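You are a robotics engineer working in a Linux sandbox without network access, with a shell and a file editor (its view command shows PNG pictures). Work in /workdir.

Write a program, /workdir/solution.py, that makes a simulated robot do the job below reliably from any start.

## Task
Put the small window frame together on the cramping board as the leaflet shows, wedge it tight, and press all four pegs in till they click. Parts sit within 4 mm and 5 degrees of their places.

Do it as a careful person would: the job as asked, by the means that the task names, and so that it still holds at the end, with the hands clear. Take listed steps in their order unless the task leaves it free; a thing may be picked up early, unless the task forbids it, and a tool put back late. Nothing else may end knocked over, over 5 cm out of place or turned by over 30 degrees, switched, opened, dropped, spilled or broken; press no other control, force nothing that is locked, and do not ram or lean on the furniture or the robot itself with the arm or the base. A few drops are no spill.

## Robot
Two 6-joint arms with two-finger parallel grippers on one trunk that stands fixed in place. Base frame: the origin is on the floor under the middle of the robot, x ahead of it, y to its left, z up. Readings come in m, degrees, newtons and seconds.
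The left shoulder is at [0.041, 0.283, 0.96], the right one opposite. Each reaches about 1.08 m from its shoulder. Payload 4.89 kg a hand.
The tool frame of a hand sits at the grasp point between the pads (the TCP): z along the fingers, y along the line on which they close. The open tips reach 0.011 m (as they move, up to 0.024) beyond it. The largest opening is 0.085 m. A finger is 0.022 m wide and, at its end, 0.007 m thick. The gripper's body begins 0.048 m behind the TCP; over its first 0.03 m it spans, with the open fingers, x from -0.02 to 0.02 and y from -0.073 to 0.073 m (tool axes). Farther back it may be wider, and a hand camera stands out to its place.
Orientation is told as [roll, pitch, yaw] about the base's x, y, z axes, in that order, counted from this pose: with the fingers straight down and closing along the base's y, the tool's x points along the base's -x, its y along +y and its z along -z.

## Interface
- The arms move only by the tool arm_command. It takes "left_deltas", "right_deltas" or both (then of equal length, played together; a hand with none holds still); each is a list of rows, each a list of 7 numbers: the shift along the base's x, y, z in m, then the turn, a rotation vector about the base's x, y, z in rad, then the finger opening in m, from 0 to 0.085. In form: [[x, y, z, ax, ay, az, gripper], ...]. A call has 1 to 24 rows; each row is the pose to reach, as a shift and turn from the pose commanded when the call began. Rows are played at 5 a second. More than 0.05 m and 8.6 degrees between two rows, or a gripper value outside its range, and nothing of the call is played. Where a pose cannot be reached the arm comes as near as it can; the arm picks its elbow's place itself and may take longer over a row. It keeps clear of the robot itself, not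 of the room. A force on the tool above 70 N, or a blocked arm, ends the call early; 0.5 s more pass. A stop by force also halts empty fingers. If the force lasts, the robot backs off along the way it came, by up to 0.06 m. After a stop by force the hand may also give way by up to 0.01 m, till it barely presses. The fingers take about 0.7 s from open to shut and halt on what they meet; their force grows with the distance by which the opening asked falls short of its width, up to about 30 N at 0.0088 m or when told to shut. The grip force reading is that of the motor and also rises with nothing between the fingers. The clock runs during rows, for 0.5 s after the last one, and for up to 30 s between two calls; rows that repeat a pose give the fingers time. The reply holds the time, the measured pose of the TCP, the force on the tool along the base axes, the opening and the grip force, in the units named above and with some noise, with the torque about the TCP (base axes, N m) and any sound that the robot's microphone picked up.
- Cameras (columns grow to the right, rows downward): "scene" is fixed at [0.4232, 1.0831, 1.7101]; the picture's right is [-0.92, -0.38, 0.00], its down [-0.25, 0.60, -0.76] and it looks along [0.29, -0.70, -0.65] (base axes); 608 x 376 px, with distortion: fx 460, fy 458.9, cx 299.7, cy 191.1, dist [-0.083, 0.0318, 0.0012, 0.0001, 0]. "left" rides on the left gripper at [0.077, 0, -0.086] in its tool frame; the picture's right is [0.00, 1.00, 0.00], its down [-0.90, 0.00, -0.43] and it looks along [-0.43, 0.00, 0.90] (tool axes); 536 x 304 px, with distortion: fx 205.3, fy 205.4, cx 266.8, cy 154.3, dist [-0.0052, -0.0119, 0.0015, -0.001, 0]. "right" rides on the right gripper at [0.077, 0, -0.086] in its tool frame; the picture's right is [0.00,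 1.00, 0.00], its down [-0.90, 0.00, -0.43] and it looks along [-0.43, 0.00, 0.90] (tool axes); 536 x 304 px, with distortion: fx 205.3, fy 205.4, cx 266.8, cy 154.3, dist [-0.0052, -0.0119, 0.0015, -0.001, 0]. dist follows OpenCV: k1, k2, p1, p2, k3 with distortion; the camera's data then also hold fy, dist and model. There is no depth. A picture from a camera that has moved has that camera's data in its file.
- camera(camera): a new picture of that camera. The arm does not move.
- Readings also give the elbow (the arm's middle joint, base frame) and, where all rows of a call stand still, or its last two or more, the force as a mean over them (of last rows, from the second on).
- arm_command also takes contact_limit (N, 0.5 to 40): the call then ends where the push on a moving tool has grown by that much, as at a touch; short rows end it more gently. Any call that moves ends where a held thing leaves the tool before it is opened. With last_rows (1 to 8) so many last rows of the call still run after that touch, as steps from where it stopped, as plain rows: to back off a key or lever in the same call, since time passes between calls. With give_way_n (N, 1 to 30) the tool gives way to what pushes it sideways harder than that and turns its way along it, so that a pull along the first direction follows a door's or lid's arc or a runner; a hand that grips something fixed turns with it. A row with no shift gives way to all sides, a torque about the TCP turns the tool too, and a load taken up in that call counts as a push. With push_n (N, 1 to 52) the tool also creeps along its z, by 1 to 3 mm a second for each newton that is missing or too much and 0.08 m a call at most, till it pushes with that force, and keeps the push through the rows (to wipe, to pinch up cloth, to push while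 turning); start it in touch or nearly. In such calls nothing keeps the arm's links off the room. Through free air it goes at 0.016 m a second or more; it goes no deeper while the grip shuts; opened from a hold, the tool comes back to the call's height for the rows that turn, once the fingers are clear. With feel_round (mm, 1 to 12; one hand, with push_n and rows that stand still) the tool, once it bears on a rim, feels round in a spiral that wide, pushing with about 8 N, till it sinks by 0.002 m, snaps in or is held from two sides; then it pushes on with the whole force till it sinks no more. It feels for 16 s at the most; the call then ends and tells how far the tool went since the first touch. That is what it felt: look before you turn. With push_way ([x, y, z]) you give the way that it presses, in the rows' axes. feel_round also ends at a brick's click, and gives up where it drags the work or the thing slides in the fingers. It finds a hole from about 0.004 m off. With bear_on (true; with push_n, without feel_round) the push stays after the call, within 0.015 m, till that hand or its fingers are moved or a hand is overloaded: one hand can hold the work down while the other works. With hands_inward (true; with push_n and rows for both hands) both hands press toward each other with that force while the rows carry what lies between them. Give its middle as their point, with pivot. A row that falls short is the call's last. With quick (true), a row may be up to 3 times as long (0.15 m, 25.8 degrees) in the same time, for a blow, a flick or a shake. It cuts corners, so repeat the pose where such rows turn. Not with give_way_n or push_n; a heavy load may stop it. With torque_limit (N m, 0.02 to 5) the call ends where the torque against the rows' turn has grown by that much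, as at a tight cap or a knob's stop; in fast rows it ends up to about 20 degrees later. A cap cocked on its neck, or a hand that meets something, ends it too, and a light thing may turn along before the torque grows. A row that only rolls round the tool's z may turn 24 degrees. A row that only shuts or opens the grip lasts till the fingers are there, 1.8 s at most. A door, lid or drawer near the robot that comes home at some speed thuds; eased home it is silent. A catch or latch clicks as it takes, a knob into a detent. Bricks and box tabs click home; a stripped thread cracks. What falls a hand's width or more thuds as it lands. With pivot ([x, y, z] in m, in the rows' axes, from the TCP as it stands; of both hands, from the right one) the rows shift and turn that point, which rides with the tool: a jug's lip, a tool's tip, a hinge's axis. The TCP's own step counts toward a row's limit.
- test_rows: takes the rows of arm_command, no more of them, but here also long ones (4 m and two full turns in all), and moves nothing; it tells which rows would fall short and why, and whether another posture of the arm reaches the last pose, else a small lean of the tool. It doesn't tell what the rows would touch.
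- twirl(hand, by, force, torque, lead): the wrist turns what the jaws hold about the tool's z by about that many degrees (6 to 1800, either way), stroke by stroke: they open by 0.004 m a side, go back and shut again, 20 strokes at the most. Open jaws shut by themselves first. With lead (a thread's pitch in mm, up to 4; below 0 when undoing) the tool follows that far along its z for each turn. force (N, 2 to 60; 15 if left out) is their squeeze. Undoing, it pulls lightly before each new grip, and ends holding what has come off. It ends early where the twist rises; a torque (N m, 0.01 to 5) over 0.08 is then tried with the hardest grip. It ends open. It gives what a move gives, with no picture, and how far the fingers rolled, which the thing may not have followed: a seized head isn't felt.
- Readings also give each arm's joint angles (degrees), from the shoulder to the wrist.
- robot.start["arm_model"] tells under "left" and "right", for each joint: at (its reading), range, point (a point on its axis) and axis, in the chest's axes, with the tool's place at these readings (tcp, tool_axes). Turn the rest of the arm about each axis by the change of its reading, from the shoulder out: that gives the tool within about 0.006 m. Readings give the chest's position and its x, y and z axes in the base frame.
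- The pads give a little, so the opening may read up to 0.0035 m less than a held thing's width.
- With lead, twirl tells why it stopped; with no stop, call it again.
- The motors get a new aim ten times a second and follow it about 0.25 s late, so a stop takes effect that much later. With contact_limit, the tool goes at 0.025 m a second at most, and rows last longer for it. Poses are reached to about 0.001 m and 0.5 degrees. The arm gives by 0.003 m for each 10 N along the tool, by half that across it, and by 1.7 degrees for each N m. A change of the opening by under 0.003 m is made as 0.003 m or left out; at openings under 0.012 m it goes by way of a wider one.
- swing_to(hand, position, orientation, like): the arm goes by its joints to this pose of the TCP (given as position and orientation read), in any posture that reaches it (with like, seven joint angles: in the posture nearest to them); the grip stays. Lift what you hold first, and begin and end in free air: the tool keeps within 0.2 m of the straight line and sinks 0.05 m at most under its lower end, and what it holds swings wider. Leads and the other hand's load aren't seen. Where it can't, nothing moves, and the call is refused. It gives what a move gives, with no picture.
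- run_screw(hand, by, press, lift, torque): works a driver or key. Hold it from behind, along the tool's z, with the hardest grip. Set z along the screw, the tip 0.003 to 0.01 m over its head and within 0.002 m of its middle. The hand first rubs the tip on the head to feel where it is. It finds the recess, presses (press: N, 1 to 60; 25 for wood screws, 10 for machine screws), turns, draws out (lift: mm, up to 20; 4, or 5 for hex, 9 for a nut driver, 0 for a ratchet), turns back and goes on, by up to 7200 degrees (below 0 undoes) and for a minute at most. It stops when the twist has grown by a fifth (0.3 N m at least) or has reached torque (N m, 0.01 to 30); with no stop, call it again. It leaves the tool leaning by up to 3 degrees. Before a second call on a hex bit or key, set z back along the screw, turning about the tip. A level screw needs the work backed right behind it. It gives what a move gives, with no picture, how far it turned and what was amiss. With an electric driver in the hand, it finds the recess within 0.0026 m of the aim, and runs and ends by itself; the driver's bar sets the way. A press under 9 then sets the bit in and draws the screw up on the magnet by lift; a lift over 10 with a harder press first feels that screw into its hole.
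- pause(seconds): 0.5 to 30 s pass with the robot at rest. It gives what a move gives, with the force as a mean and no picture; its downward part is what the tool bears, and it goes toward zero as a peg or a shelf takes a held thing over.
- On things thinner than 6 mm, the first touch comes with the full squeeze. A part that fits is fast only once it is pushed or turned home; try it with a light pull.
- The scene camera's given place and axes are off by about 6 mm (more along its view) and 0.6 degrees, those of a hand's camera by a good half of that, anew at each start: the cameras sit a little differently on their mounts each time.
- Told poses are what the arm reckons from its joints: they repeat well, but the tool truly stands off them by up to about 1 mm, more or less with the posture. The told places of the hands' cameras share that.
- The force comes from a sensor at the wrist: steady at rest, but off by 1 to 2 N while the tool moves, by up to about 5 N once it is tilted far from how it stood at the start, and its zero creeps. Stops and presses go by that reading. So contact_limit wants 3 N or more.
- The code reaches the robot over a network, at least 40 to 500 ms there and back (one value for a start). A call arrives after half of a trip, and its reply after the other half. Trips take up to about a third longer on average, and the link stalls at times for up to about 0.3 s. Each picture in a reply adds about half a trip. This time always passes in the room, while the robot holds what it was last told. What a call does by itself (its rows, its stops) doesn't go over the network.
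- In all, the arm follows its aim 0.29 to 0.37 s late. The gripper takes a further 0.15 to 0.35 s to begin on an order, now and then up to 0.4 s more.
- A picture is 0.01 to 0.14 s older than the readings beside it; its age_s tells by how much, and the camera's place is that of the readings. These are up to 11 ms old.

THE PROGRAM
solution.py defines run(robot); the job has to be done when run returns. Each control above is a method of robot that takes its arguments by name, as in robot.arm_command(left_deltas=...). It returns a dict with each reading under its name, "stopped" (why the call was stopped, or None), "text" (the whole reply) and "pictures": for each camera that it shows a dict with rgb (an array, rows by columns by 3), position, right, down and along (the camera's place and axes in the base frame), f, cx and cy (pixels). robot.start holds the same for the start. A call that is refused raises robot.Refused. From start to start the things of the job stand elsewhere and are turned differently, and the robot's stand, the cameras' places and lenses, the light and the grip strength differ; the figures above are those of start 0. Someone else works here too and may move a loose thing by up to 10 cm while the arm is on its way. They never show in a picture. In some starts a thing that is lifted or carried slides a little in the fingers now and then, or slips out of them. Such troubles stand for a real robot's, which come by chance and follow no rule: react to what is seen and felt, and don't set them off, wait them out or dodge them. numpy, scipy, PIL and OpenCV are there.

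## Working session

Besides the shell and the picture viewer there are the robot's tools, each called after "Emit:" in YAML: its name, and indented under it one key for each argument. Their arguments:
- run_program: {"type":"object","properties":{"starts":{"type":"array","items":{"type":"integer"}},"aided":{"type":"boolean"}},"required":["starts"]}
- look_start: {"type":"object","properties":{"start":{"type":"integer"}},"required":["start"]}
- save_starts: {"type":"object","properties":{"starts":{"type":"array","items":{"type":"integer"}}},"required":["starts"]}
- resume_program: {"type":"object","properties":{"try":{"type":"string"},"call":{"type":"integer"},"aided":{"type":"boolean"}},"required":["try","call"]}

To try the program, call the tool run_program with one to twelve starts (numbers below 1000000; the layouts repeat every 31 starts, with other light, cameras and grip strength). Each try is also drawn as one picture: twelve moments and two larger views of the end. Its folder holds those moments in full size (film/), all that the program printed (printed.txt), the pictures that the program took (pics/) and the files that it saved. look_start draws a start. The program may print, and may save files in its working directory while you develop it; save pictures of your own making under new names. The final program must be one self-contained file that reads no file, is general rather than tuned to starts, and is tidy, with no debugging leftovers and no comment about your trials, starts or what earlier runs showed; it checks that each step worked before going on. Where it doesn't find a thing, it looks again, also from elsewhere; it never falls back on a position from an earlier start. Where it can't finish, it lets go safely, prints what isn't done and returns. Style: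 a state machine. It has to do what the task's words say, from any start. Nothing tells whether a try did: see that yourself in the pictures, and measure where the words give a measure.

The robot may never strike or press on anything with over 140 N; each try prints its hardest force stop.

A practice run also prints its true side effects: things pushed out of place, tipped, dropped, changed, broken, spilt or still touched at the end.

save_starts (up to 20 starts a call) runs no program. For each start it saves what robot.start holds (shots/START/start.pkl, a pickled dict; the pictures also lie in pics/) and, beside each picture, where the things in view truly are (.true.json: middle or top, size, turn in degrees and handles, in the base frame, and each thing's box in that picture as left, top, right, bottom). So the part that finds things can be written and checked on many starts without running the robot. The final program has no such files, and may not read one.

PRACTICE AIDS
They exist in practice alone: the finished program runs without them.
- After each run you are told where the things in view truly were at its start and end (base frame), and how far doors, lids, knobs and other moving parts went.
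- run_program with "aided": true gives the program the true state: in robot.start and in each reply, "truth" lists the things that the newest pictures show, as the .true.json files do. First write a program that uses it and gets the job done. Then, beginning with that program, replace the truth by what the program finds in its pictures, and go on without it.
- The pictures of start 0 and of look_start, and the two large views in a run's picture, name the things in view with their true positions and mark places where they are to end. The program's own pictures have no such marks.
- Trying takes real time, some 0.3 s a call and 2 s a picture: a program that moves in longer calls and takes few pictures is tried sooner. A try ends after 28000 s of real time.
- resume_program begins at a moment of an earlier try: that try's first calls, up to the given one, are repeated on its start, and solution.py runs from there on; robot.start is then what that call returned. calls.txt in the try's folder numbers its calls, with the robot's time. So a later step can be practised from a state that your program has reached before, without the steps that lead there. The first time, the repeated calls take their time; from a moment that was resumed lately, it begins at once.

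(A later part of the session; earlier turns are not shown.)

```bash
cd /workdir && cat src/80_job.py
```

```text
# ---------------------------------------------------------------- the leaflet's steps

class Step:
    """One part's place in the board's frame, where it is first put down, and the state that seats it."""

    def __init__(self, name, shape, place, seat, lanes=()):
        self.name, self.shape, self.place, self.seat, self.lanes = name, shape, place, seat, lanes
        self.done, self.clicked, self.tries = False, False, 0

    def misfit(self, thing, board):
        """How far the thing is from the place, along the board's axes, and by what angle."""
        seen = inv(board.pose) @ thing.pose
        alike = seen[:3, 0] @ self.place[:3, 0]
        return seen[:3, 3] - self.place[:3, 3], np.degrees(np.arccos(min(abs(alike) if self.shape is RAIL else alike, 1.0)))

    def has_arrived(self, thing, board):
        """Whether the thing is at the place, or on the way from where it is put down."""
        offset, angle = self.misfit(thing, board)
        offsets = np.array([np.zeros(3)] + [lane[:3, 3] - self.place[:3, 3] for lane in self.lanes])
        margin = [0.018, 0.018, 0.005] if self.lanes else [0.005, 0.005, 0.02]
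        is_level = self.shape in ROUND or abs(thing.pose[2, 2]) > 0.998
        return is_level and angle < 28.0 and (offset > offsets.min(0) - margin).all() and (offset < offsets.max(0) + margin).all()


def leaflet_steps():
    sides = (("left", 1), ("right", -1))
    return ([Step("far stile", STILE, frame(0.105, 0.0, 0.015, 90.0), "square_up",
                  [frame(x, -0.018, 0.015, 90.0) for x in (0.07, 0.04, 0.0)])]
            + [Step(f"{name} rail", RAIL, frame(0.03, 0.095 * side, 0.015), "slide_in", [frame(-0.025, 0.095 * side, 0.015)])
               for name, side in sides]
            + [Step("near stile", STILE, frame(-0.045, 0.0, 0.015, -90.0), "slide_in", [frame(-0.1, 0.0, 0.015, -90.0)])]
            + [Step(f"{name} dog", DOG, frame(-0.0975, 0.085 * side, 0.01) @ STANDING, "press_in") for name, side in sides]
            + [Step(f"{name} wedge", WEDGE, frame(-0.075, 0.085 * side, 0.012, -94.57), "drive_wedge",
                    [frame(x, 0.085 * side - 0.068, 0.012, yaw) for x, yaw in ((-0.095, -108.0), (-0.098, -110.0))])
               for name, side in sides]
            + [Step(f"{row} {name} peg", PEG, frame(x, 0.095 * side, 0.029) @ STANDING, "press_in")
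               for row, x in (("far", 0.1), ("near", -0.04)) for name, side in sides])


# ---------------------------------------------------------------- the job

# Where each camera looks to be calibrated: a spot of the board, the distance and the yaw, for the left arm.
CALIBRATION = [(0.0, 0.03, 0.33, 0.0), (-0.02, 0.0, 0.28, -80.0), (-0.07, 0.08, 0.2, 0.0), (-0.02, 0.13, 0.28, 80.0)]
# Spots of the bench to look at, in the board's frame.
SURVEY = {"left": [(-0.07, 0.38), (-0.07, 0.56), (0.1, 0.5), (0.22, 0.3)],
          "right": [(-0.07, -0.28), (-0.07, -0.42), (0.1, -0.38), (0.23, -0.2)]}
SEARCH = list(itertools.product((-0.1, 0.04, 0.18), np.arange(-0.45, 0.61, 0.15))) + [(0.3, y) for y in (-0.4, 0.4, 0.55)]
WEDGE_BITE = 0.0023                             # a wedge is tight this far past its drawn place
TRIES = 14


class Job:
    """The state machine: each state does its work and returns the next one."""

    def __init__(self, robot):
        self.arms = [Arm(robot, "left"), Arm(robot, "right")]
        self.steps = leaflet_steps()
        self.scene = self.planner = self.step = self.part = self.plan = self.retreat = None
        self.troubles, self.inspected = 0, False

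    def run(self):
        state = self.find_board
        while state:
            try:
                state = state()
            except Trouble as trouble:
                print(f"{self.step.name if self.step else 'survey'}: {trouble}")
                self.troubles += 1
                state = self.recover if self.troubles < 4 * TRIES and self.scene else self.finish

    # ------------------------------------------------------------ moving and looking

    def travel(self, arm, pose, opening=None, rest=1):
        for other in self.arms:
            if other is not arm and not other.parked:
                other.follow(self.planner.route(other, other.home))
        self.arm, corners = arm, self.planner.route(arm, pose)
        if opening is not None and abs(opening - arm.opening) > 0.002:
            arm.move(corners[0], rest=0)
            arm.opening = opening
        arm.follow(corners, step=0.015 if arm.held else 0.04, rest=rest)

    def look_at(self, spot, distance, arms=None, yaw=None):
        plan = self.planner.viewpoint(spot, distance, arms or self.arms, yaw)
        if not plan:
            raise Trouble("there is no place to look from")
        self.travel(plan.arm, plan.start, OPEN, rest=2)
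        return plan.arm.look()

    def measure(self, arm, thing, *mates):
        """Looks at the thing, if need be also from elsewhere; forgets it and says so if it is not to be seen."""
        scene = self.scene
        for yaw in (None, -50.0, 50.0):
            view = arm.look() if yaw is None else self.look_at(thing.middle, 0.2, yaw=yaw)
            if thing in scene.refresh(view, thing, scene.host(thing), *mates):
                return True
            if thing not in scene.things:
                return False
        scene.forget(thing)
        return False

    def confirm(self, thing):
        """Keeps a new find only if fresh views bear it out."""
        scene = self.scene
        scene.things.remove(thing)
        if self.planner.viewpoint(thing.middle, 0.17, self.arms):
            views = [self.look_at(thing.middle, 0.17, yaw=yaw) for yaw in (-50.0, 10.0, 60.0)]
            found = list(scene.refits(thing, views))
            self.note("confirm", thing.shape.name, np.round(thing.middle, 3), [(round(float(s), 2), np.round(t.middle, 3).tolist(), np.round(t.axis, 2).tolist()) for s, t in found])
            if scene.admit([max(found, key=lambda each: each[0])]):
                return
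        scene.phantoms.append(thing)

    def approach(self, thing, make_plan, *mates):
        """Goes to just short of the plan's start, looks at the thing, and plans anew from what it sees."""
        plan = make_plan()
        for attempt in range(3):
            if not plan:
                break
            self.travel(plan.arm, self.planner.lookout(plan), OPEN, rest=2)
            if not self.measure(plan.arm, thing, *mates):
                raise Trouble(f"the {thing.shape.name} is not where it was")
            before, plan = plan, make_plan()
            if plan and plan.arm is before.arm and (attempt or norm(plan.start[:3] - before.start[:3]) < 0.02):
                return plan
        raise Trouble(f"there is no way to get at the {thing.shape.name}")

    def come_down(self, plan):
        """Lowers the hand to the plan's start."""
        arm = plan.arm
        self.planner.tried.append(plan.start)
        self.travel(arm, arm.above(plan.start))
        arm.set_fingers(plan.opening)
        if arm.move(plan.start, step=0.005, touch=5.0):
            raise Trouble("the fingers came down on something")

    def rise(self, arm, away=np.zeros(3)):
        """Lifts the empty hand clear of the work."""
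        back = shifted(arm.aim, away)
        arm.follow([back, arm.above(back)], step=0.015, rest=0)

    def withdraw(self, arm, away=np.zeros(3)):
        """Lifts the empty hand clear and looks at what it has done."""
        self.rise(arm, away)
        arm.move(arm.within_reach(arm.aim, -0.03 * arm.tool[:3, 2]), step=0.015, rest=0)
        arm.set_fingers(OPEN)
        self.measure(arm, self.part)

    def grip(self, thing, plan):
        arm = plan.arm
        self.come_down(plan)
        arm.set_fingers(plan.width - 0.01)
        if not -0.006 < arm.width - plan.width < 0.003:
            if arm.width < arm.opening + 0.003:
                self.scene.forget(thing)
                self.scene.phantoms.append(thing)
            raise Trouble(f"the grip on the {thing.shape.name} is not right")
        if thing.shape in LONG:
            view, seen, others = arm.look(), Thing(thing.shape, thing.pose), self.scene.others(thing)
            fit(seen, [view], others, IN_THE_JAWS, reaches=(5.0, 3.0, 2.0, 1.0))
            share, shown = support(seen, [view], others)
            self.note("grip", round(arm.width * 1000, 1), round(share, 2), round(shown, 2), np.round((seen.middle - thing.middle) * 1000, 1))
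            if shown > 0.12 and view.can_place(thing):
                if share < 0.5:
                    raise Trouble(f"the {thing.shape.name} has been moved")
                thing.pose = seen.pose
        elif abs(thing.axis @ arm.tool[:3, 1]) < 0.5:
            thing.pose = squared(thing.pose, arm.tool)
        arm.held, arm.grasp = thing, inv(arm.tool) @ thing.pose

    def let_go(self, arm, pose=None):
        thing, arm.held = arm.held, None
        arm.set_fingers(arm.width + 0.008)
        if pose is not None:
            thing.pose = pose

    def steady(self, arm, view):
        """Finds out from the view whether the held thing has slid in the fingers."""
        thing = arm.held
        before, others = thing.pose, self.scene.others(thing)
        axes = frame(*carry(arm.tool, [0.0, 0.0, 0.015]), arm.pose[3])
        tried = [(support(thing, [view], others)[0] + 0.1, thing.pose)]
        for slide, turn in itertools.product((0.0, 0.004, 0.008, 0.012), (0.0, 7.0, -7.0)):
            trial = Thing(thing.shape, axes @ frame(z=-slide, pitch=turn) @ inv(axes) @ before)
            fit(trial, [view], others, IN_HAND, axes, (8.0, 4.0, 2.5, 1.5, 1.0))
            tried.append((support(trial, [view], others)[0] - 0.004 * abs(turn), trial.pose))
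        share, pose = max(tried, key=lambda each: each[0])
        if share > 0.6:
            thing.pose, arm.grasp = pose, inv(arm.tool) @ pose
        self.note("steady", round(tried[0][0], 2), round(share, 2), np.round((inv(axes)[:3, :3] @ (pose - before)[:3, 3]) * 1000, 1),
                  np.round(Rotation.from_matrix(inv(axes)[:3, :3] @ pose[:3, :3] @ before[:3, :3].T @ axes[:3, :3]).as_rotvec(degrees=True), 1))

    def delivery(self, arm, goal):
        """The tool pose that puts the held thing at the goal."""
        thing, turn = arm.held, np.eye(4)
        if thing.shape in ROUND:
            turn[:3, :3] = Rotation.align_vectors([goal[:3, 0]], [thing.axis])[0].as_matrix()
        else:
            turn[:3, :3] = goal[:3, :3] @ thing.pose[:3, :3].T
        for share in (1.0, 0.5, 0.0):
            part = nudge(np.r_[0.0, 0.0, 0.0, share * Rotation.from_matrix(turn[:3, :3]).as_rotvec(degrees=True)])
            end = tool_poses(frame(*goal[:3, 3]) @ part @ frame(*-thing.middle) @ arm.tool)
            if np.isfinite(self.planner.strain(arm, end[None])[0]):
                return end
        raise Trouble(f"the {thing.shape.name} sits askew in the fingers")

    def note(self, *words):
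        pass

    # ------------------------------------------------------------ states

    def find_board(self):
        for arm in self.arms:
            arm.opening = OPEN
            arm.follow([np.r_[arm.home[0], arm.aim[1], max(arm.aim[2], arm.home[2]), arm.aim[3:]], arm.home])
        for x, y in ((0.7, 0.08), (0.7, 0.3), (0.62, 0.0), (0.8, 0.15)):
            self.arm.follow([np.r_[self.arm.aim[:2], 1.05, 0.0, 5.0, 0.0], np.array([x, y, 1.05, 0.0, 5.0, 0.0])], rest=2)
            board = board_in(self.arm.look())
            if board:
                self.scene = Scene(board)
                self.planner = Planner(self.scene, self.arms)
                return self.survey
        raise Trouble("the board is not to be seen")

    def survey(self):
        scene, views = self.scene, []
        for arm in self.arms:
            own = [self.look_at(scene.on_board(x, y * arm.side)[:3, 3], distance, [arm], yaw * arm.side)
                   for x, y, distance, yaw in CALIBRATION]
            calibrate(arm, own, scene.board, [])
            views += own + [self.look_at(scene.on_board(x, y, BENCH_Z - BOARD_Z)[:3, 3], 0.33, [arm], 0.0)
                            for x, y in SURVEY[arm.name]]
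        fit(scene.board, views, [], FIXED, reaches=(1.5, 1.0))
        scene.surveyed = scene.board.pose
        leaflet = leaflet_in(views, scene.board)
        if not leaflet:
            raise Trouble("the leaflet is not to be seen")
        scene.things = [leaflet]
        scene.complete(views)
        return self.choose

    def search(self):
        """Looks over the bench, from where a thing was last seen outwards, till nothing is missing."""
        scene, views = self.scene, []
        loss = np.r_[scene.last_loss[:2], BOARD_Z]
        spots = sorted((scene.on_board(x, y)[:3, 3] for x, y in SEARCH), key=lambda spot: norm(spot - loss))
        for spot, yaws in [(loss, (-70.0, 0.0, 70.0))] + [(spot, (None,)) for spot in spots]:
            if self.planner.viewpoint(spot, 0.21, self.arms):
                for yaw in yaws:
                    views.append(self.look_at(spot, 0.21, yaw=yaw))
                    scene.refresh(views[-1])
                scene.recall(views)
                for thing in scene.complete(views, spot):
                    if not scene.host(thing):
                        self.confirm(thing)
                if not scene.missing():
                    return self.choose
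        self.troubles += TRIES
        raise Trouble("not to be found: " + ", ".join(shape.name for shape in scene.missing()))

    def choose(self):
        """Takes up the first of the leaflet's steps that is not done."""
        if self.scene.missing():
            return self.search
        for self.step in self.steps:
            step, self.part = self.step, self.part_at(self.step)
            step.done = bool(self.part) and self.is_seated(step, self.part)
            if step.done:
                self.part.is_fast = self.steps[7].done
            else:
                if not step.tries:
                    self.planner.tried = []
                step.tries += 1
                if step.tries > TRIES:
                    return self.finish
                self.inspected = False
                return getattr(self, step.seat) if self.part else self.bring
        return self.finish if self.inspected else self.inspect

    def part_at(self, step):
        return next((thing for thing in self.scene.all(step.shape) if step.has_arrived(thing, self.scene.board)), None)

    def is_seated(self, step, part):
        offset, angle = step.misfit(part, self.scene.board)
        leeway = 2.0 if self.steps[6].done and step.done or step.tries > 5 else 1.0
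        if step.shape is PEG:
            return step.clicked
        if step.shape is RAIL and self.steps[3].done:
            return True
        if step.shape is DOG:
            return offset[2] < 0.003
        if step.shape is WEDGE:
            return offset[1] > WEDGE_BITE - 0.0012 * leeway and abs(offset[0]) < 0.003
        return abs(offset[:2]).max() < 0.0016 * leeway and angle < 1.2 * leeway

    def hole(self, step):
        """The pose of a dog or peg in its hole, by where the hole was last seen."""
        place = self.scene.board.pose @ step.place
        if step.shape is PEG:
            place = min((stile.pose @ frame(x, y, 0.015) @ STANDING for stile in self.scene.all(STILE) for x, y in STILE_HOLES),
                        key=lambda pose: norm(pose[:3, 3] - place[:3, 3]))
        return place

    def bring(self):
        """Takes a free part and puts it in its hole, or down where it is slid home from."""
        step, scene, planner = self.step, self.scene, self.planner
        taken = [self.part_at(other) for other in self.steps if other is not step]
        free = [thing for thing in scene.all(step.shape) if thing not in taken]
        first = [thing for thing in free if scene.is_in_the_way(thing)]
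        others = [thing for thing in free if thing not in first]

        def goals(thing):
            places = planner.vacant(thing, [scene.board.pose @ lane for lane in step.lanes], 0.002) if step.lanes \
                else [self.hole(step)]
            return [pose for place in places for pose in likenesses(step.shape, place)]

        for choice, method in itertools.product((first, others), (planner.transfer, planner.stopover)):
            plans = {thing: method(thing, goals(thing)) for thing in choice}
            plan = cheapest(plans.values())
            if plan:
                self.part = next(thing for thing in choice if plans[thing] is plan)
                self.plan = self.approach(self.part, lambda: method(self.part, goals(self.part)))
                self.note("plan", self.plan.arm.name, method.__name__, round(self.plan.cost, 1), np.round(self.plan.start, 3), np.round(self.plan.end, 3))
                self.grip(self.part, self.plan)
                return self.insert if method == planner.transfer and not step.lanes else self.put_down
        self.part = min(free, key=lambda thing: norm(thing.middle - scene.board.middle))
        return self.drag

    def drag(self):
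        """Shifts a part that can't be taken where it lies to a better place."""
        plan = self.approach(self.part, lambda: self.planner.drag(self.part))
        self.note("drag", plan.arm.name, np.round(plan.start, 3), np.round(plan.end, 3))
        self.come_down(plan)
        if self.part.shape in ROUND:
            self.drive(plan.arm, plan.end, 6.0)
        elif plan.arm.shift(-0.016 * UP, step=0.002, touch=3.0):
            plan.arm.stroke(np.r_[(plan.end - plan.start)[:2], 0.0], 5.0)
        else:
            raise Trouble(f"the {self.part.shape.name} is not under the fingers")
        self.part.pose = plan.goal
        self.withdraw(plan.arm)
        return self.choose

    def carry_over(self, hover):
        arm = self.plan.arm
        arm.shift(0.02 * UP, step=0.01, rest=0)
        self.travel(arm, shifted(self.plan.end, hover * UP), rest=2)
        return arm

    def put_down(self):
        arm, goal = self.carry_over(0.018), self.plan.goal
        view = arm.look()
        self.scene.refresh(view)
        self.steady(arm, view)
        end = self.delivery(arm, goal)
        arm.move(shifted(end, 0.016 * UP), step=0.01)
        arm.move(shifted(end, -0.002 * UP), step=0.002, touch=4.0)
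        self.note("down", round((arm.pose[2] - end[2]) * 1000, 1))
        if arm.pose[2] > end[2] + 0.014:
            raise Trouble(f"the {self.part.shape.name} came down on something")
        self.let_go(arm, goal)
        self.withdraw(arm)
        return self.choose

    def insert(self):
        """Lowers a dog or peg into its hole, and feels to either side for the hole if it meets the rim."""
        step, part = self.step, self.part
        depth, force = (0.025, 6.0) if part.shape is PEG else (0.02, 20.0)
        arm = self.carry_over(depth + 0.014)
        clicks = arm.clicks
        for attempt, aside in enumerate((0.0, -0.003, 0.003) * 2):
            if not aside:
                view = arm.look()
                self.scene.refresh(view, *self.scene.all(STILE))
                if attempt:
                    self.steady(arm, view)
            end = self.delivery(arm, self.hole(step))
            end = shifted(end, aside * np.cross(arm.tool[:3, 1], UP))
            arm.move_exactly(shifted(end, (depth + 0.014) * UP))
            arm.move(shifted(end, 0.002 * UP), step=0.002, touch=force)
            self.note("insert", aside, round((arm.pose[2] - end[2]) * 1000, 1), arm.force)
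            if arm.pose[2] < end[2] + depth - 0.007:
                step.clicked = arm.clicks > clicks
                self.let_go(arm, self.hole(step))
                self.withdraw(arm)
                return self.choose
            arm.move(shifted(end, (depth + 0.014) * UP), step=0.005, rest=2)
        raise Trouble(f"the {part.shape.name} did not go into its hole")

    def square_up(self):
        """Pushes the far stile against the fence, or along it against the end stop."""
        stile, board = self.part, self.scene.board
        if carry(inv(board.pose), stile.corners)[:, 1].max() > 0.1515 and self.planner.vacant(stile, [stile.pose], 0.0005):
            return self.bring

        def plan():
            offset, angle = self.step.misfit(stile, board)
            if abs(offset[0]) > 0.0015 or angle > 1.0 or offset[1] > 0.0:
                return self.planner.push(stile, carry(stile.pose, [0.0, 0.02, 0.0]), board.pose[:3, 0], 0.003 - offset[0], 0.06)
            return self.planner.push(stile, carry(stile.pose, [-0.15, 0.0, 0.0]), board.pose[:3, 1], 0.003 - offset[1])

        push = self.approach(stile, plan)
        self.come_down(push)
        way = unit(push.end[:3] - push.start[:3])
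        self.drive(push.arm, shifted(push.end, 0.006 * way), 8.0)
        offset, _ = self.step.misfit(stile, board)
        short = max(0.0, (push.end[:3] - push.arm.pose[:3]) @ way - 0.003)
        stile.pose = frame(*-short * way) @ board.pose @ frame(y=offset[1] * (push.opening > 0)) @ self.step.place
        self.withdraw(push.arm, -0.008 * way)
        return self.choose

    def drive(self, arm, end, force):
        """Moves straight on to the end, slowly over the last stretch, till that force builds up."""
        way, distance = unit(end[:3] - arm.aim[:3]), norm(end[:3] - arm.aim[:3])
        stopped = distance > 0.02 and arm.move(shifted(end, -0.016 * way), step=0.005, rest=0, touch=force)
        stopped = stopped or arm.move(end, step=0.002, touch=force)
        self.note("drive", stopped, np.round((arm.pose - end)[:3] * 1000, 1), arm.force)
        return stopped

    def mated(self):
        """The pose in which the part sits in the joints of the parts before it, as they were last seen."""
        far, *rails = (self.part_at(step) for step in self.steps[:3])
        if self.part.shape is RAIL:
            pose = far.pose @ inv(self.steps[0].place) @ self.step.place
            return pose if pose[:3, 0] @ self.part.axis > 0 else pose @ frame(yaw=180.0)
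        along = unit(sum(rail.axis * np.sign(rail.axis[0]) for rail in rails))
        return frame(*(rails[0].middle + rails[1].middle) / 2 - 0.075 * along, heading(rails[0].middle - rails[1].middle) - 180.0)

    def slide_in(self):
        """Slides a rail into the far stile, or the near stile on to both rails."""
        part = self.part
        plan = self.approach(part, lambda: self.planner.transfer(part, [self.mated()]), *self.scene.all(RAIL))
        goal, way = self.mated(), self.scene.board.pose[:3, 0]
        self.grip(part, plan)
        arm, left = plan.arm, (goal[:3, 3] - part.middle) @ way
        end = tool_poses(goal @ inv(arm.grasp))
        if left > 0.026:
            arm.move(shifted(end, -max(left - 0.01, 0.036) * way), step=0.004, touch=10.0)
        self.drive(arm, shifted(end, 0.006 * way), 15.0)
        short = max(0.0, (end[:3] - arm.pose[:3]) @ way)
        self.let_go(arm, frame(*-short * way) @ goal)
        self.withdraw(arm)
        return self.choose

    def drive_wedge(self):
        """Pushes the wedge in between its dog and the near stile, and watches it till it is tight."""
        wedge, board = self.part, self.scene.board
        tight = board.pose @ frame(y=WEDGE_BITE) @ self.step.place

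        def plan():
            butt, home = (carry(pose, [0.05, 0.0, 0.0]) for pose in (wedge.pose, tight))
            return self.planner.push(wedge, butt, unit(home - butt) if norm(home - butt) > 0.02 else board.pose[:3, 1], norm(home - butt))

        push = self.approach(wedge, plan)
        arm, way = push.arm, unit(push.end[:3] - push.start[:3])
        self.note("push", arm.name, np.round(push.start, 3), np.round(push.end, 3))
        self.come_down(push)
        self.drive(arm, shifted(push.end, -0.005 * way), 10.0)
        wedge.pose = frame(*arm.pose[:3] - push.end[:3]) @ tight
        for _ in range(5):
            seen = self.scene.refresh(arm.look(), wedge)
            left = WEDGE_BITE - self.step.misfit(wedge, board)[0][1]
            self.note("wedge left", wedge in seen, wedge.note, round(left * 1000, 1))
            onward = max(0.8 * left, 0.0006) * board.pose[:3, 1]
            if wedge not in seen or left < 0.0004 or arm.shift(onward, step=0.001, rest=2, touch=10.0):
                break
            wedge.pose = frame(*onward) @ wedge.pose
        self.withdraw(arm, -0.008 * way)
        return self.choose

    def press_in(self):
        """Presses a peg down till it clicks, or a dog till it sits on its shoulder."""
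        part = self.part
        reach = part.shape.corners[0][:, 0].max()
        press = self.approach(part, lambda: self.planner.press(part, part.middle + reach * part.axis, -0.002 * UP))
        arm, clicks = press.arm, press.arm.clicks
        self.come_down(press)
        unloaded = arm.force[2]
        arm.shift(-0.03 * UP, step=0.002, touch=4.0)
        floor = self.hole(self.step)[2, 3] - part.middle[2] + press.end[2] - 0.006
        while arm.clicks == clicks and arm.force[2] - unloaded < (48.0 if part.shape is PEG else 10.0) and arm.pose[2] > floor:
            arm.shift(-0.004 * UP, step=0.002, rest=2)
        self.note("press", arm.clicks - clicks, np.round(press.start[3:]), arm.force, round((arm.pose[2] - floor - 0.006) * 1000, 1))
        is_home = part.shape is PEG and self.step.tries > 3 and arm.pose[2] < floor + 0.0075
        part.pose, self.step.clicked = self.hole(self.step), arm.clicks > clicks or is_home
        part.is_fast = self.step.clicked
        self.withdraw(arm)
        return self.choose

    def inspect(self):
        """Measures all the parts once more."""
        for y in (0.08, -0.08):
            self.scene.refresh(self.look_at(self.scene.on_board(-0.02, y, 0.03)[:3, 3], 0.2, yaw=0.0), *self.scene.things)
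        self.inspected = True
        return self.choose

    def recover(self):
        """Gets the hand empty and clear, and looks at the part that gave trouble."""
        arm = self.arm
        if arm.held and arm.width > arm.opening + 0.003:
            self.plan = None if self.plan.start is self.retreat else self.planner.set_down(arm)
            if self.plan:
                self.retreat = self.plan.start
                return self.put_down
        self.empty(arm)
        if not self.scene.things:
            return self.survey
        if self.part in self.scene.things and self.planner.viewpoint(self.part.middle, 0.2, self.arms):
            self.look_at(self.part.middle, 0.2)
            self.measure(self.arm, self.part)
        return self.choose

    def empty(self, arm):
        """Lowers what the hand still holds, opens the fingers and lifts them clear."""
        thing, arm.held = arm.held, None
        if arm.width > arm.opening + 0.003:
            if thing:
                arm.shift(-0.1 * UP, step=0.004, touch=4.0)
            arm.set_fingers(arm.width + 0.008)
        if thing in self.scene.things:
            self.scene.forget(thing)
        self.rise(arm)

    def finish(self):
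        for arm in self.arms:
            try:
                if self.planner and not arm.parked:
                    self.empty(arm)
                    arm.follow(self.planner.route(arm, arm.home))
            except Trouble as trouble:
                print(f"the {arm.name} arm stays where it is: {trouble}")
        undone = [step.name for step in self.steps if not step.done]
        print("Not done: " + ", ".join(undone) if undone else "The frame is together, wedged and pegged.")


def run(robot):
    Job(robot).run()
```

```bash
cd /workdir && cat src/10_geometry.py src/20_shapes.py src/30_hand.py src/60_arm.py
```

```text
"""Builds the small window frame on the cramping board, wedges it and presses its pegs home.

The hand cameras are calibrated on the board, the parts are found by fitting their edges, and
every grip, push and route is checked against a box model of the arms and the bench. Lengths
are in metres, angles in degrees. A tool pose is (x, y, z, yaw, tilt, roll).
"""
import itertools

import cv2
import numpy as np
from numpy.linalg import inv, norm
from scipy import ndimage
from scipy.optimize import linprog
from scipy.spatial.transform import Rotation

BENCH_Z = 0.740
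BOARD_Z = 0.762
UP = np.array([0.0, 0.0, 1.0])
CUBE = np.array(list(itertools.product((-1.0, 1.0), repeat=3)))
FINGERS_DOWN = np.diag([-1.0, 1.0, -1.0])


class Trouble(Exception):
    """A step went wrong in a way that a fresh look and another try may put right."""


# ---------------------------------------------------------------- geometry

def frame(x=0.0, y=0.0, z=0.0, yaw=0.0, pitch=0.0, roll=0.0):
    result = np.eye(4)
    result[:3, :3] = Rotation.from_euler("xyz", [roll, pitch, yaw], degrees=True).as_matrix()
    result[:3, 3] = x, y, z
    return result


def nudge(change):
    """The frame for a small shift and a rotation vector in degrees."""
    result = np.eye(4)
    result[:3, :3] = cv2.Rodrigues(np.radians(change[3:]))[0]
    result[:3, 3] = change[:3]
    return result


def carry(transform, points):
    return np.asarray(points) @ transform[:3, :3].T + transform[:3, 3]


def unit(vectors):
    return vectors / np.maximum(norm(vectors, axis=-1, keepdims=True), 1e-9)


def wrap(angle):
    return (angle + 180.0) % 360.0 - 180.0


def heading(vector):
    return np.degrees(np.arctan2(vector[..., 1], vector[..., 0]))


def ramp(value, low, high):
    return np.clip((value - low) / (high - low), 0.0, 1.0)


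def combinations(*choices):
    """One column for each list of choices, running through all their combinations."""
    return [grid.ravel() for grid in np.meshgrid(*choices, indexing="ij")]


def tool_frames(poses):
    poses = np.asarray(poses, float)
    flat = poses.reshape(-1, 6)
    frames = np.tile(np.eye(4), (len(flat), 1, 1))
    if len(flat):
        turns = Rotation.from_euler("ZXY", flat[:, [3, 5, 4]] * [1, 1, -1], degrees=True)
        frames[:, :3, :3] = turns.as_matrix() @ FINGERS_DOWN
        frames[:, :3, 3] = flat[:, :3]
    return frames.reshape(poses.shape[:-1] + (4, 4))


def tool_poses(frames):
    """Yaw and roll are those of the closing line, and tilt leans the fingers about that line."""
    closing = frames[..., :3, 1]
    yaw = wrap(heading(closing) - 90.0)
    roll = np.degrees(np.arcsin(np.clip(closing[..., 2], -1.0, 1.0)))
    tilt = np.degrees(np.arctan2(-frames[..., 2, 0], -frames[..., 2, 2]))
    return np.concatenate([frames[..., :3, 3], np.stack([yaw, tilt, roll], -1)], -1)


def shifted(pose, shift):
    return np.asarray(pose) + np.r_[shift, 0.0, 0.0, 0.0]


def box(x0, x1, y0, y1, z0, z1):
    """A box, as the map that stretches the cube from -1 to 1 over it."""
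    result = np.diag([abs(x1 - x0) / 2, abs(y1 - y0) / 2, abs(z1 - z0) / 2, 1.0])
    result[:3, 3] = (x0 + x1) / 2, (y0 + y1) / 2, (z0 + z1) / 2
    return result


def beams(starts, ends, side, radius):
    """Square boxes round the lines from starts to ends."""
    half = (ends - starts) / 2
    boxes = np.tile(np.eye(4), (len(starts), 1, 1))
    boxes[:, :3] = np.stack([half, side * radius, np.cross(unit(half), side) * radius, starts + half], -1)
    return boxes


def clearance(boxes, obstacles, enough=0.03):
    """The least gap between each row of boxes and the obstacles, by separating axes."""
    least = np.full(boxes.shape[:-2], enough)
    spans, middles = boxes[..., :3, :3], boxes[..., :3, 3]
    for obstacle in obstacles:
        half = norm(obstacle[:3, :3], axis=0)
        axes = (obstacle[:3, :3] / half).T
        offset = middles - obstacle[:3, 3]
        gap = (abs(offset @ axes.T) - half - abs(axes @ spans).sum(-1)).max(-1)
        near = gap < least
        if near.any():
            own = unit(spans[near].transpose(0, 2, 1))
            tests = np.concatenate([own, unit(np.cross(own[:, :, None], axes).reshape(-1, 9, 3))], 1)
            apart = (abs(tests @ offset[near][:, :, None])[..., 0] - abs(tests @ spans[near]).sum(-1)
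                     - abs(tests @ obstacle[:3, :3]).sum(-1))
            least[near] = np.minimum(least[near], np.maximum(gap[near], apart.max(-1)))
    return least.min(-1)


# ---------------------------------------------------------------- shapes

def oblong(x0, x1, y0, y1):
    return [(x0, y0), (x1, y0), (x1, y1), (x0, y1)]


def circle(x, y, radius, sides=16):
    turn = np.linspace(0.0, 2 * np.pi, sides, endpoint=False)
    return np.c_[x + radius * np.cos(turn), y + radius * np.sin(turn)]


def level(outline, z):
    return np.c_[outline, np.full(len(outline), z)]


def prism(outline, z0, z1):
    return level(outline, z0), level(outline, z1)


def turned(x0, radius0, x1, radius1):
    """A cylinder or a blunt cone along x."""
    return tuple(np.roll(level(circle(0.0, 0.0, radius, 24), x), 1, axis=1)
                 for x, radius in ((x0, radius0), (x1, radius1)))


class Shape:
    """Convex solids, each spanned between two outlines, and the rims of holes in their faces."""

    def __init__(self, name, solids, rims=(), spacing=0.004, boxes=None):
        self.name = name
        self.corners = [np.vstack(solid) for solid in solids]
        self.size = np.ptp(np.vstack(self.corners), axis=0)
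        self.boxes = np.array(boxes or [box(*np.c_[c.min(0), c.max(0)].ravel()) for c in self.corners])
        self.planes = []
        edges, skin = [], []
        for low, high in solids:
            middle = (low.mean(0) + high.mean(0)) / 2
            sides = unit(np.cross(np.roll(low, -1, 0) - low, high - low))
            sides *= np.sign(((low - middle) * sides).sum(1))[:, None]
            top = unit(high.mean(0) - middle)
            normals, anchors = np.vstack([sides, top, -top]), np.vstack([low, high[0], low[0]])
            self.planes.append(np.c_[normals, -(normals * anchors).sum(1)])
            edges += [(low[i], high[i], sides[i - 1], sides[i], 1 if len(low) > 8 else 0) for i in range(len(low))]
            for ring, normal in ((low, -top), (high, top)):
                is_seam = sum(np.array_equal(ring, other) for solid in solids for other in solid) > 1
                edges += [(ring[i - 1], ring[i], sides[i - 1], normal, 0) for i in range(len(ring)) if not is_seam]
            skin += [middle + 0.6 * (share * low + (1 - share) * high - middle) for share in (0.0, 0.5, 1.0)]
        for rim, normal in rims:
            edges += [(rim[i - 1], rim[i], normal, normal, 2) for i in range(len(rim))]
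        samples = []
        for start, end, one, other, style in edges:
            count = max(1, round(norm(end - start) / spacing))
            samples += [np.r_[start + (end - start) * (i + 0.5) / count, unit(end - start), one, other, style]
                        for i in range(count)]
        self.points, self.tangents, self.one, self.other, style = np.split(np.array(samples), [3, 6, 9, 12], 1)
        self.is_smooth, self.is_rim = style[:, 0] == 1, style[:, 0] == 2
        self.is_crosswise = self.is_rim | (abs(self.tangents[:, 0]) < 0.9)
        self.inside = np.vstack(skin)

    def edges_seen_from(self, eye):
        sight = unit(eye - self.points)
        one, other = (sight * self.one).sum(1), (sight * self.other).sum(1)
        facing = np.where(self.is_smooth, one * other < 0, np.maximum(one, other) > 0.25 * self.is_rim)
        return np.flatnonzero(facing & (abs((sight * self.tangents).sum(1)) < 0.95))


def holes(places, radius, z):
    return [(level(circle(x, y, radius), z), UP) for x, y in places]


def mortise(x):
    return level(oblong(x - 0.0155, x + 0.0155, -0.0055, 0.0055), 0.02)[:, [0, 2, 1]], np.array([0.0, 1.0, 0.0])


def tenon(way):
    outline = [(0.055, -0.015), (0.079, -0.015), (0.085, -0.012), (0.085, 0.012), (0.079, 0.015), (0.055, 0.015)]
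    return prism(np.array(outline) * way, -0.005, 0.005)


DOG_HOLES = [(-0.0975, 0.085), (-0.0975, -0.085)]
STILE_HOLES = [(0.095, 0.005), (-0.095, 0.005)]
BLOCK_HOLES = [(x, -0.024) for x in (-0.066, -0.022, 0.022, 0.066)]

BOARD = Shape("board",
              [prism(oblong(-0.15, 0.15, -0.18, 0.18), BENCH_Z - BOARD_Z, 0.0),
               prism(oblong(0.125, 0.15, -0.18, 0.18), 0.0, 0.022), prism(oblong(0.07, 0.125, 0.15, 0.18), 0.0, 0.022)],
              holes(DOG_HOLES, 0.008, 0.0) + holes(itertools.product((-0.135, 0.03), (-0.165, 0.165)), 0.004, 0.0),
              spacing=0.01)
LEAFLET = Shape("leaflet", [prism(oblong(0.0, 0.305, -0.21, 0.21), -0.002, 0.0)], spacing=0.01)
BLOCK = Shape("peg block", [prism(oblong(-0.09, 0.09, -0.0475, 0.0475), -0.012, 0.012)],
              holes([(-0.04, 0.024), (0.04, 0.024)], 0.008, 0.012))
STILE = Shape("stile", [prism(oblong(-0.15, 0.15, -0.02, 0.02), -0.015, 0.015)],
              holes(STILE_HOLES, 0.005, 0.015) + [mortise(-0.095), mortise(0.095)], spacing=0.006)
RAIL = Shape("rail", [prism(oblong(-0.055, 0.055, -0.022, 0.022), -0.015, 0.015), tenon(1), tenon(-1)],
             holes([(-0.07, 0.0), (0.07, 0.0)], 0.0053, 0.005))
WEDGE = Shape("wedge", [prism([(-0.05, -0.006), (0.05, -0.014), (0.05, 0.014), (-0.05, 0.006)], -0.012, 0.012)],
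              spacing=0.003, boxes=[frame(y=0.01 * way, yaw=4.57 * way) @ box(-0.05, 0.05, 0.0, -0.012 * way, -0.012, 0.012)
                                    for way in (1, -1)])
DOG = Shape("dog", [turned(-0.01, 0.012, 0.03, 0.012), turned(-0.027, 0.0077, -0.01, 0.0077),
                    turned(-0.03, 0.0055, -0.027, 0.0077)], spacing=0.0025,
            boxes=[frame(roll=spin) @ box(-0.01, 0.03, -0.012, 0.012, -0.005, 0.005) for spin in (0, 45, 90, 135)]
            + [box(-0.03, -0.01, -0.0077, 0.0077, -0.0077, 0.0077)])
PEG = Shape("peg", [turned(-0.017, 0.005, 0.025, 0.005), turned(-0.025, 0.003, -0.017, 0.005)], spacing=0.002)
DOWEL = Shape("dowel", [turned(-0.025, 0.0045, 0.025, 0.0045)], spacing=0.001)
ROUND, LONG = (DOG, PEG), (STILE, RAIL, WEDGE, BLOCK)


class Thing:
    """A shape at the pose where it was last seen."""

    def __init__(self, shape, pose):
        self.shape, self.pose = shape, pose
        self.is_fast = False

    @property
    def middle(self):
        return self.pose[:3, 3]

    @property
    def axis(self):
        return self.pose[:3, 0]

    @property
    def upright(self):
        return abs(self.axis[2]) > 0.8

    @property
    def on_side(self):
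        return self.shape not in ROUND and abs(self.pose[2, 1]) > 0.7

    @property
    def boxes(self):
        return self.pose @ self.shape.boxes

    @property
    def corners(self):
        return carry(self.pose, np.vstack(self.shape.corners))

    def hides(self, points, eye):
        """Which of the points lie behind or in this thing, as seen from the eye."""
        back = inv(self.pose)
        points, eye = carry(back, points), carry(back, eye)
        hidden = np.zeros(len(points), bool)
        for planes in self.shape.planes:
            here = points @ planes[:, :3].T + planes[:, 3] + 0.0006
            there = planes[:, :3] @ eye + planes[:, 3] + 0.0006
            share = here / np.where(abs(here - there) < 1e-9, 1e-9, here - there)
            enters = np.where(here > 0, np.where(there < 0, share, 2.0), 0.0).max(1)
            leaves = np.where((here <= 0) & (there > 0), share, 1.0).min(1)
            hidden |= enters < leaves
        return hidden


# ---------------------------------------------------------------- the robot's shape

OPEN = 0.085
PAD = 0.011                                     # half the width of a finger
LENS = np.array([0.077, 0.0, -0.086])           # the camera, in the tool frame
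UPPER_ARM, FOREARM, INBOARD, WRIST_LINK, WRIST_TO_TCP = 0.425, 0.392, 0.134, 0.1, 0.242


def tip_reach(opening):
    """How far the fingertips stand beyond the TCP."""
    return np.sqrt(0.0575 ** 2 - (opening / 2 - 0.0055) ** 2) - 0.033


def gripper_boxes(opening):
    """The tips and the fingers first, then the knuckles, the linkage, the body and the camera."""
    tip, inner = tip_reach(opening), opening / 2
    pieces = [(PAD, inner + 0.0065, tip - 0.007, tip), (PAD, inner + 0.0125, tip - 0.042, tip - 0.007),
              (0.015, min(inner + 0.04, 0.075), -0.05, tip - 0.04)]
    return np.array([box(-half, half, way * inner, way * outer, z0, z1)
                     for half, outer, z0, z1 in pieces for way in (1, -1)]
                    + [box(-0.022, 0.022, -0.075, 0.075, -0.1, -0.046), box(-0.062, 0.045, -0.045, 0.045, -0.16, -0.08),
                       box(0.04, 0.106, -0.025, 0.025, -0.125, -0.074)])


class Posture:
    """The elbow-up posture of one arm for each of many tool frames."""

    def __init__(self, side, frames):
        self.side, self.frames = side, frames
        self.shoulder = np.array([0.06, 0.42 * side, 0.96])
        self.axis = frames[:, :3, 2]
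        self.wrist = frames[:, :3, 3] - WRIST_TO_TCP * self.axis
        out = self.wrist - self.shoulder
        swing = np.arctan2(out[:, 1], out[:, 0]) + side * np.arcsin(INBOARD / np.maximum(norm(out[:, :2], axis=1), 0.2))
        self.ahead = np.c_[np.cos(swing), np.sin(swing), np.zeros(len(swing))]
        self.across = np.cross(UP, self.ahead)
        self.link = unit(np.cross(self.axis, self.across))
        out = out - WRIST_LINK * self.link
        self.run, self.rise = (out * self.ahead).sum(1), out[:, 2]
        self.stretch = np.hypot(self.run, self.rise)
        self.twist = np.degrees(np.arccos(np.clip(-(frames[:, :3, 0] * self.link).sum(1), -1.0, 1.0)))
        self.in_reach = (self.stretch < 0.811) & (self.stretch > 0.25) & (self.twist < 168.0)

    def boxes(self):
        """The forearm and the three wrist housings, with a margin."""
        stretch = np.minimum(self.stretch, UPPER_ARM + FOREARM)
        lift = np.arctan2(self.rise, self.run) + np.arccos(
            np.clip((UPPER_ARM ** 2 + stretch ** 2 - FOREARM ** 2) / (2 * UPPER_ARM * stretch), -1.0, 1.0))
        elbow = self.shoulder + UPPER_ARM * (np.cos(lift)[:, None] * self.ahead + np.sin(lift)[:, None] * UP)
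        inner = self.wrist - WRIST_LINK * self.link
        outward = self.side * self.across
        outer = inner + INBOARD * outward
        return np.stack([beams(elbow, outer, self.across, 0.05),
                         beams(inner, outer + 0.06 * outward, self.link, 0.055),
                         beams(inner - 0.065 * self.link, self.wrist, self.across, 0.055),
                         beams(self.wrist - 0.07 * self.axis, self.wrist + 0.1 * self.axis, self.link, 0.055)], 1)


# ---------------------------------------------------------------- one arm

def path_through(corners, step=0.002, turn=0.5):
    legs = [np.array(corners[:1], float)]
    for start, end in zip(corners, corners[1:]):
        count = int(max(norm(end[:3] - start[:3]) / step, abs(end[3:] - start[3:]).sum() / turn)) + 1
        legs.append(np.linspace(start, end, count + 1)[1:])
    return np.vstack(legs)


class Arm:
    """Commands one arm by absolute poses, and keeps its readings and its camera's calibration."""

    def __init__(self, robot, name):
        self.robot, self.name, self.side = robot, name, 1 if name == "left" else -1
        self.mount, self.calibrated, self.grey = np.eye(4), False, np.zeros(3)
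        self.held, self.grasp, self.clicks = None, None, 0
        self.read(robot.start)
        self.aim, self.opening = self.pose, min(self.width, OPEN)
        self.lens = inv(self.tool) @ camera_frame(robot.start["pictures"][name])
        self.home = np.array([0.41, 0.45 if self.side > 0 else -0.37, 0.96, 0.0, 0.0, 0.0])

    def read(self, reply):
        roll, pitch, yaw = reply[self.name + "_orientation"]
        self.tool = frame(*reply[self.name + "_position"], yaw, pitch, roll)
        self.tool[:3, :3] = self.tool[:3, :3] @ FINGERS_DOWN
        self.pose = self.unwound(tool_poses(self.tool))
        self.force = np.array(reply[self.name + "_ft_force"], float)
        self.width = reply[self.name + "_width"]
        heard = [line for line in reply["text"].splitlines() if line.startswith("heard")]
        self.clicks += any("snap" in line or "click" in line for line in heard)
        if self.held:
            self.held.pose = self.tool @ self.grasp

    def unwound(self, pose):
        """The pose with its yaw counted the way in which the wrist can turn to it."""
        middle = heading(Posture(self.side, tool_frames([pose])).ahead[0])
        return np.r_[pose[:3], middle + wrap(pose[3] - middle), pose[4:]]

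    @property
    def parked(self):
        return norm(self.aim[:3] - self.home[:3]) < 0.01

    def within_reach(self, pose, shift):
        """The pose moved by as much of the shift as is in reach."""
        poses = pose + np.outer(np.linspace(0.0, 1.0, 21), np.r_[shift, 0.0, 0.0, 0.0])
        return poses[Posture(self.side, tool_frames(poses[1:])).in_reach.cumprod().sum()]

    def above(self, pose, height=0.84):
        """The pose raised to that height as far as is in reach, square to the line on which the fingers close."""
        way = frame(yaw=pose[3], roll=pose[5])[:3, 2]
        return self.within_reach(pose, max(height - pose[2], 0.0) * way)

    def boxes(self, pose):
        tool = tool_frames(pose)
        return np.vstack([tool @ gripper_boxes(OPEN), Posture(self.side, tool[None]).boxes()[0]])

    def command(self, rows, **options):
        reply = self.robot.arm_command(**{self.name + "_deltas": [[*map(float, row), self.opening] for row in rows]},
                                       **options)
        self.read(reply)
        fell_short = "out of reach" in reply["text"]
        if reply["stopped"] or fell_short:
            self.aim = self.pose
        if self.held and ("left the tool" in (reply["stopped"] or "") or self.width < self.opening + 0.003):
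            raise Trouble(f"the {self.held.shape.name} slipped from the fingers")
        if fell_short:
            raise Trouble("a pose was out of reach")
        return reply["stopped"]

    def follow(self, corners, step=0.04, rest=1, touch=None, **options):
        """Goes through the poses in rows of that step. With touch, tells whether that force stopped it."""
        path = path_through([self.aim, *map(self.unwound, corners)], min(0.002, step / 4))
        frames, at = tool_frames(path), 0
        if touch:
            options["contact_limit"] = touch
        while True:
            turns = Rotation.from_matrix(frames[:, :3, :3] @ frames[at, :3, :3].T).as_rotvec()
            deltas, rows = np.c_[path[:, :3] - path[at, :3], turns], []
            while at < len(path) - 1 and len(rows) < 24 - rest and norm(turns[at]) < 2.6:
                gone = np.cumsum(norm(np.diff(deltas[at:].reshape(-1, 2, 3), axis=0), axis=2) / [step, 0.14], 0).max(1)
                at += max(1, np.searchsorted(gone, 1.001))
                rows.append(deltas[at])
            arrived = at == len(path) - 1
            stopped = self.command(rows + rows[-1:] * (rest * arrived), **options)
            if stopped and not touch:
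                raise Trouble("the arm met something")
            if stopped:
                return True
            self.aim = path[at]
            if arrived:
                return False

    def move(self, pose, **options):
        return self.follow([pose], **options)

    def shift(self, shift, **options):
        return self.move(shifted(self.aim, shift), **options)

    def move_exactly(self, pose):
        """Moves in free air, and makes up for what the arm falls short."""
        for _ in range(3):
            self.move(pose, step=0.02, rest=2)
            error = self.pose - self.aim
            if norm(error[:3]) < 0.0007 and abs(error[3:]).max() < 0.5:
                return
            self.aim = self.pose

    def stroke(self, shift, force):
        """Moves level by the shift while bearing down with that force."""
        self.shift(shift, step=0.004, push_n=force, push_way=[0.0, 0.0, -1.0])
        self.aim = self.pose

    def set_fingers(self, opening):
        self.opening = float(np.clip(opening, 0.0, OPEN))
        self.command(np.zeros((3, 6)))

    def look(self):
        picture = self.robot.camera(camera=self.name)["pictures"][self.name]
        self.tool = camera_frame(picture) @ inv(self.lens)
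        if self.held:
            self.held.pose = self.tool @ self.grasp
        return View(self, picture, self.tool, float(np.clip(self.width, 0.0, OPEN)))
```

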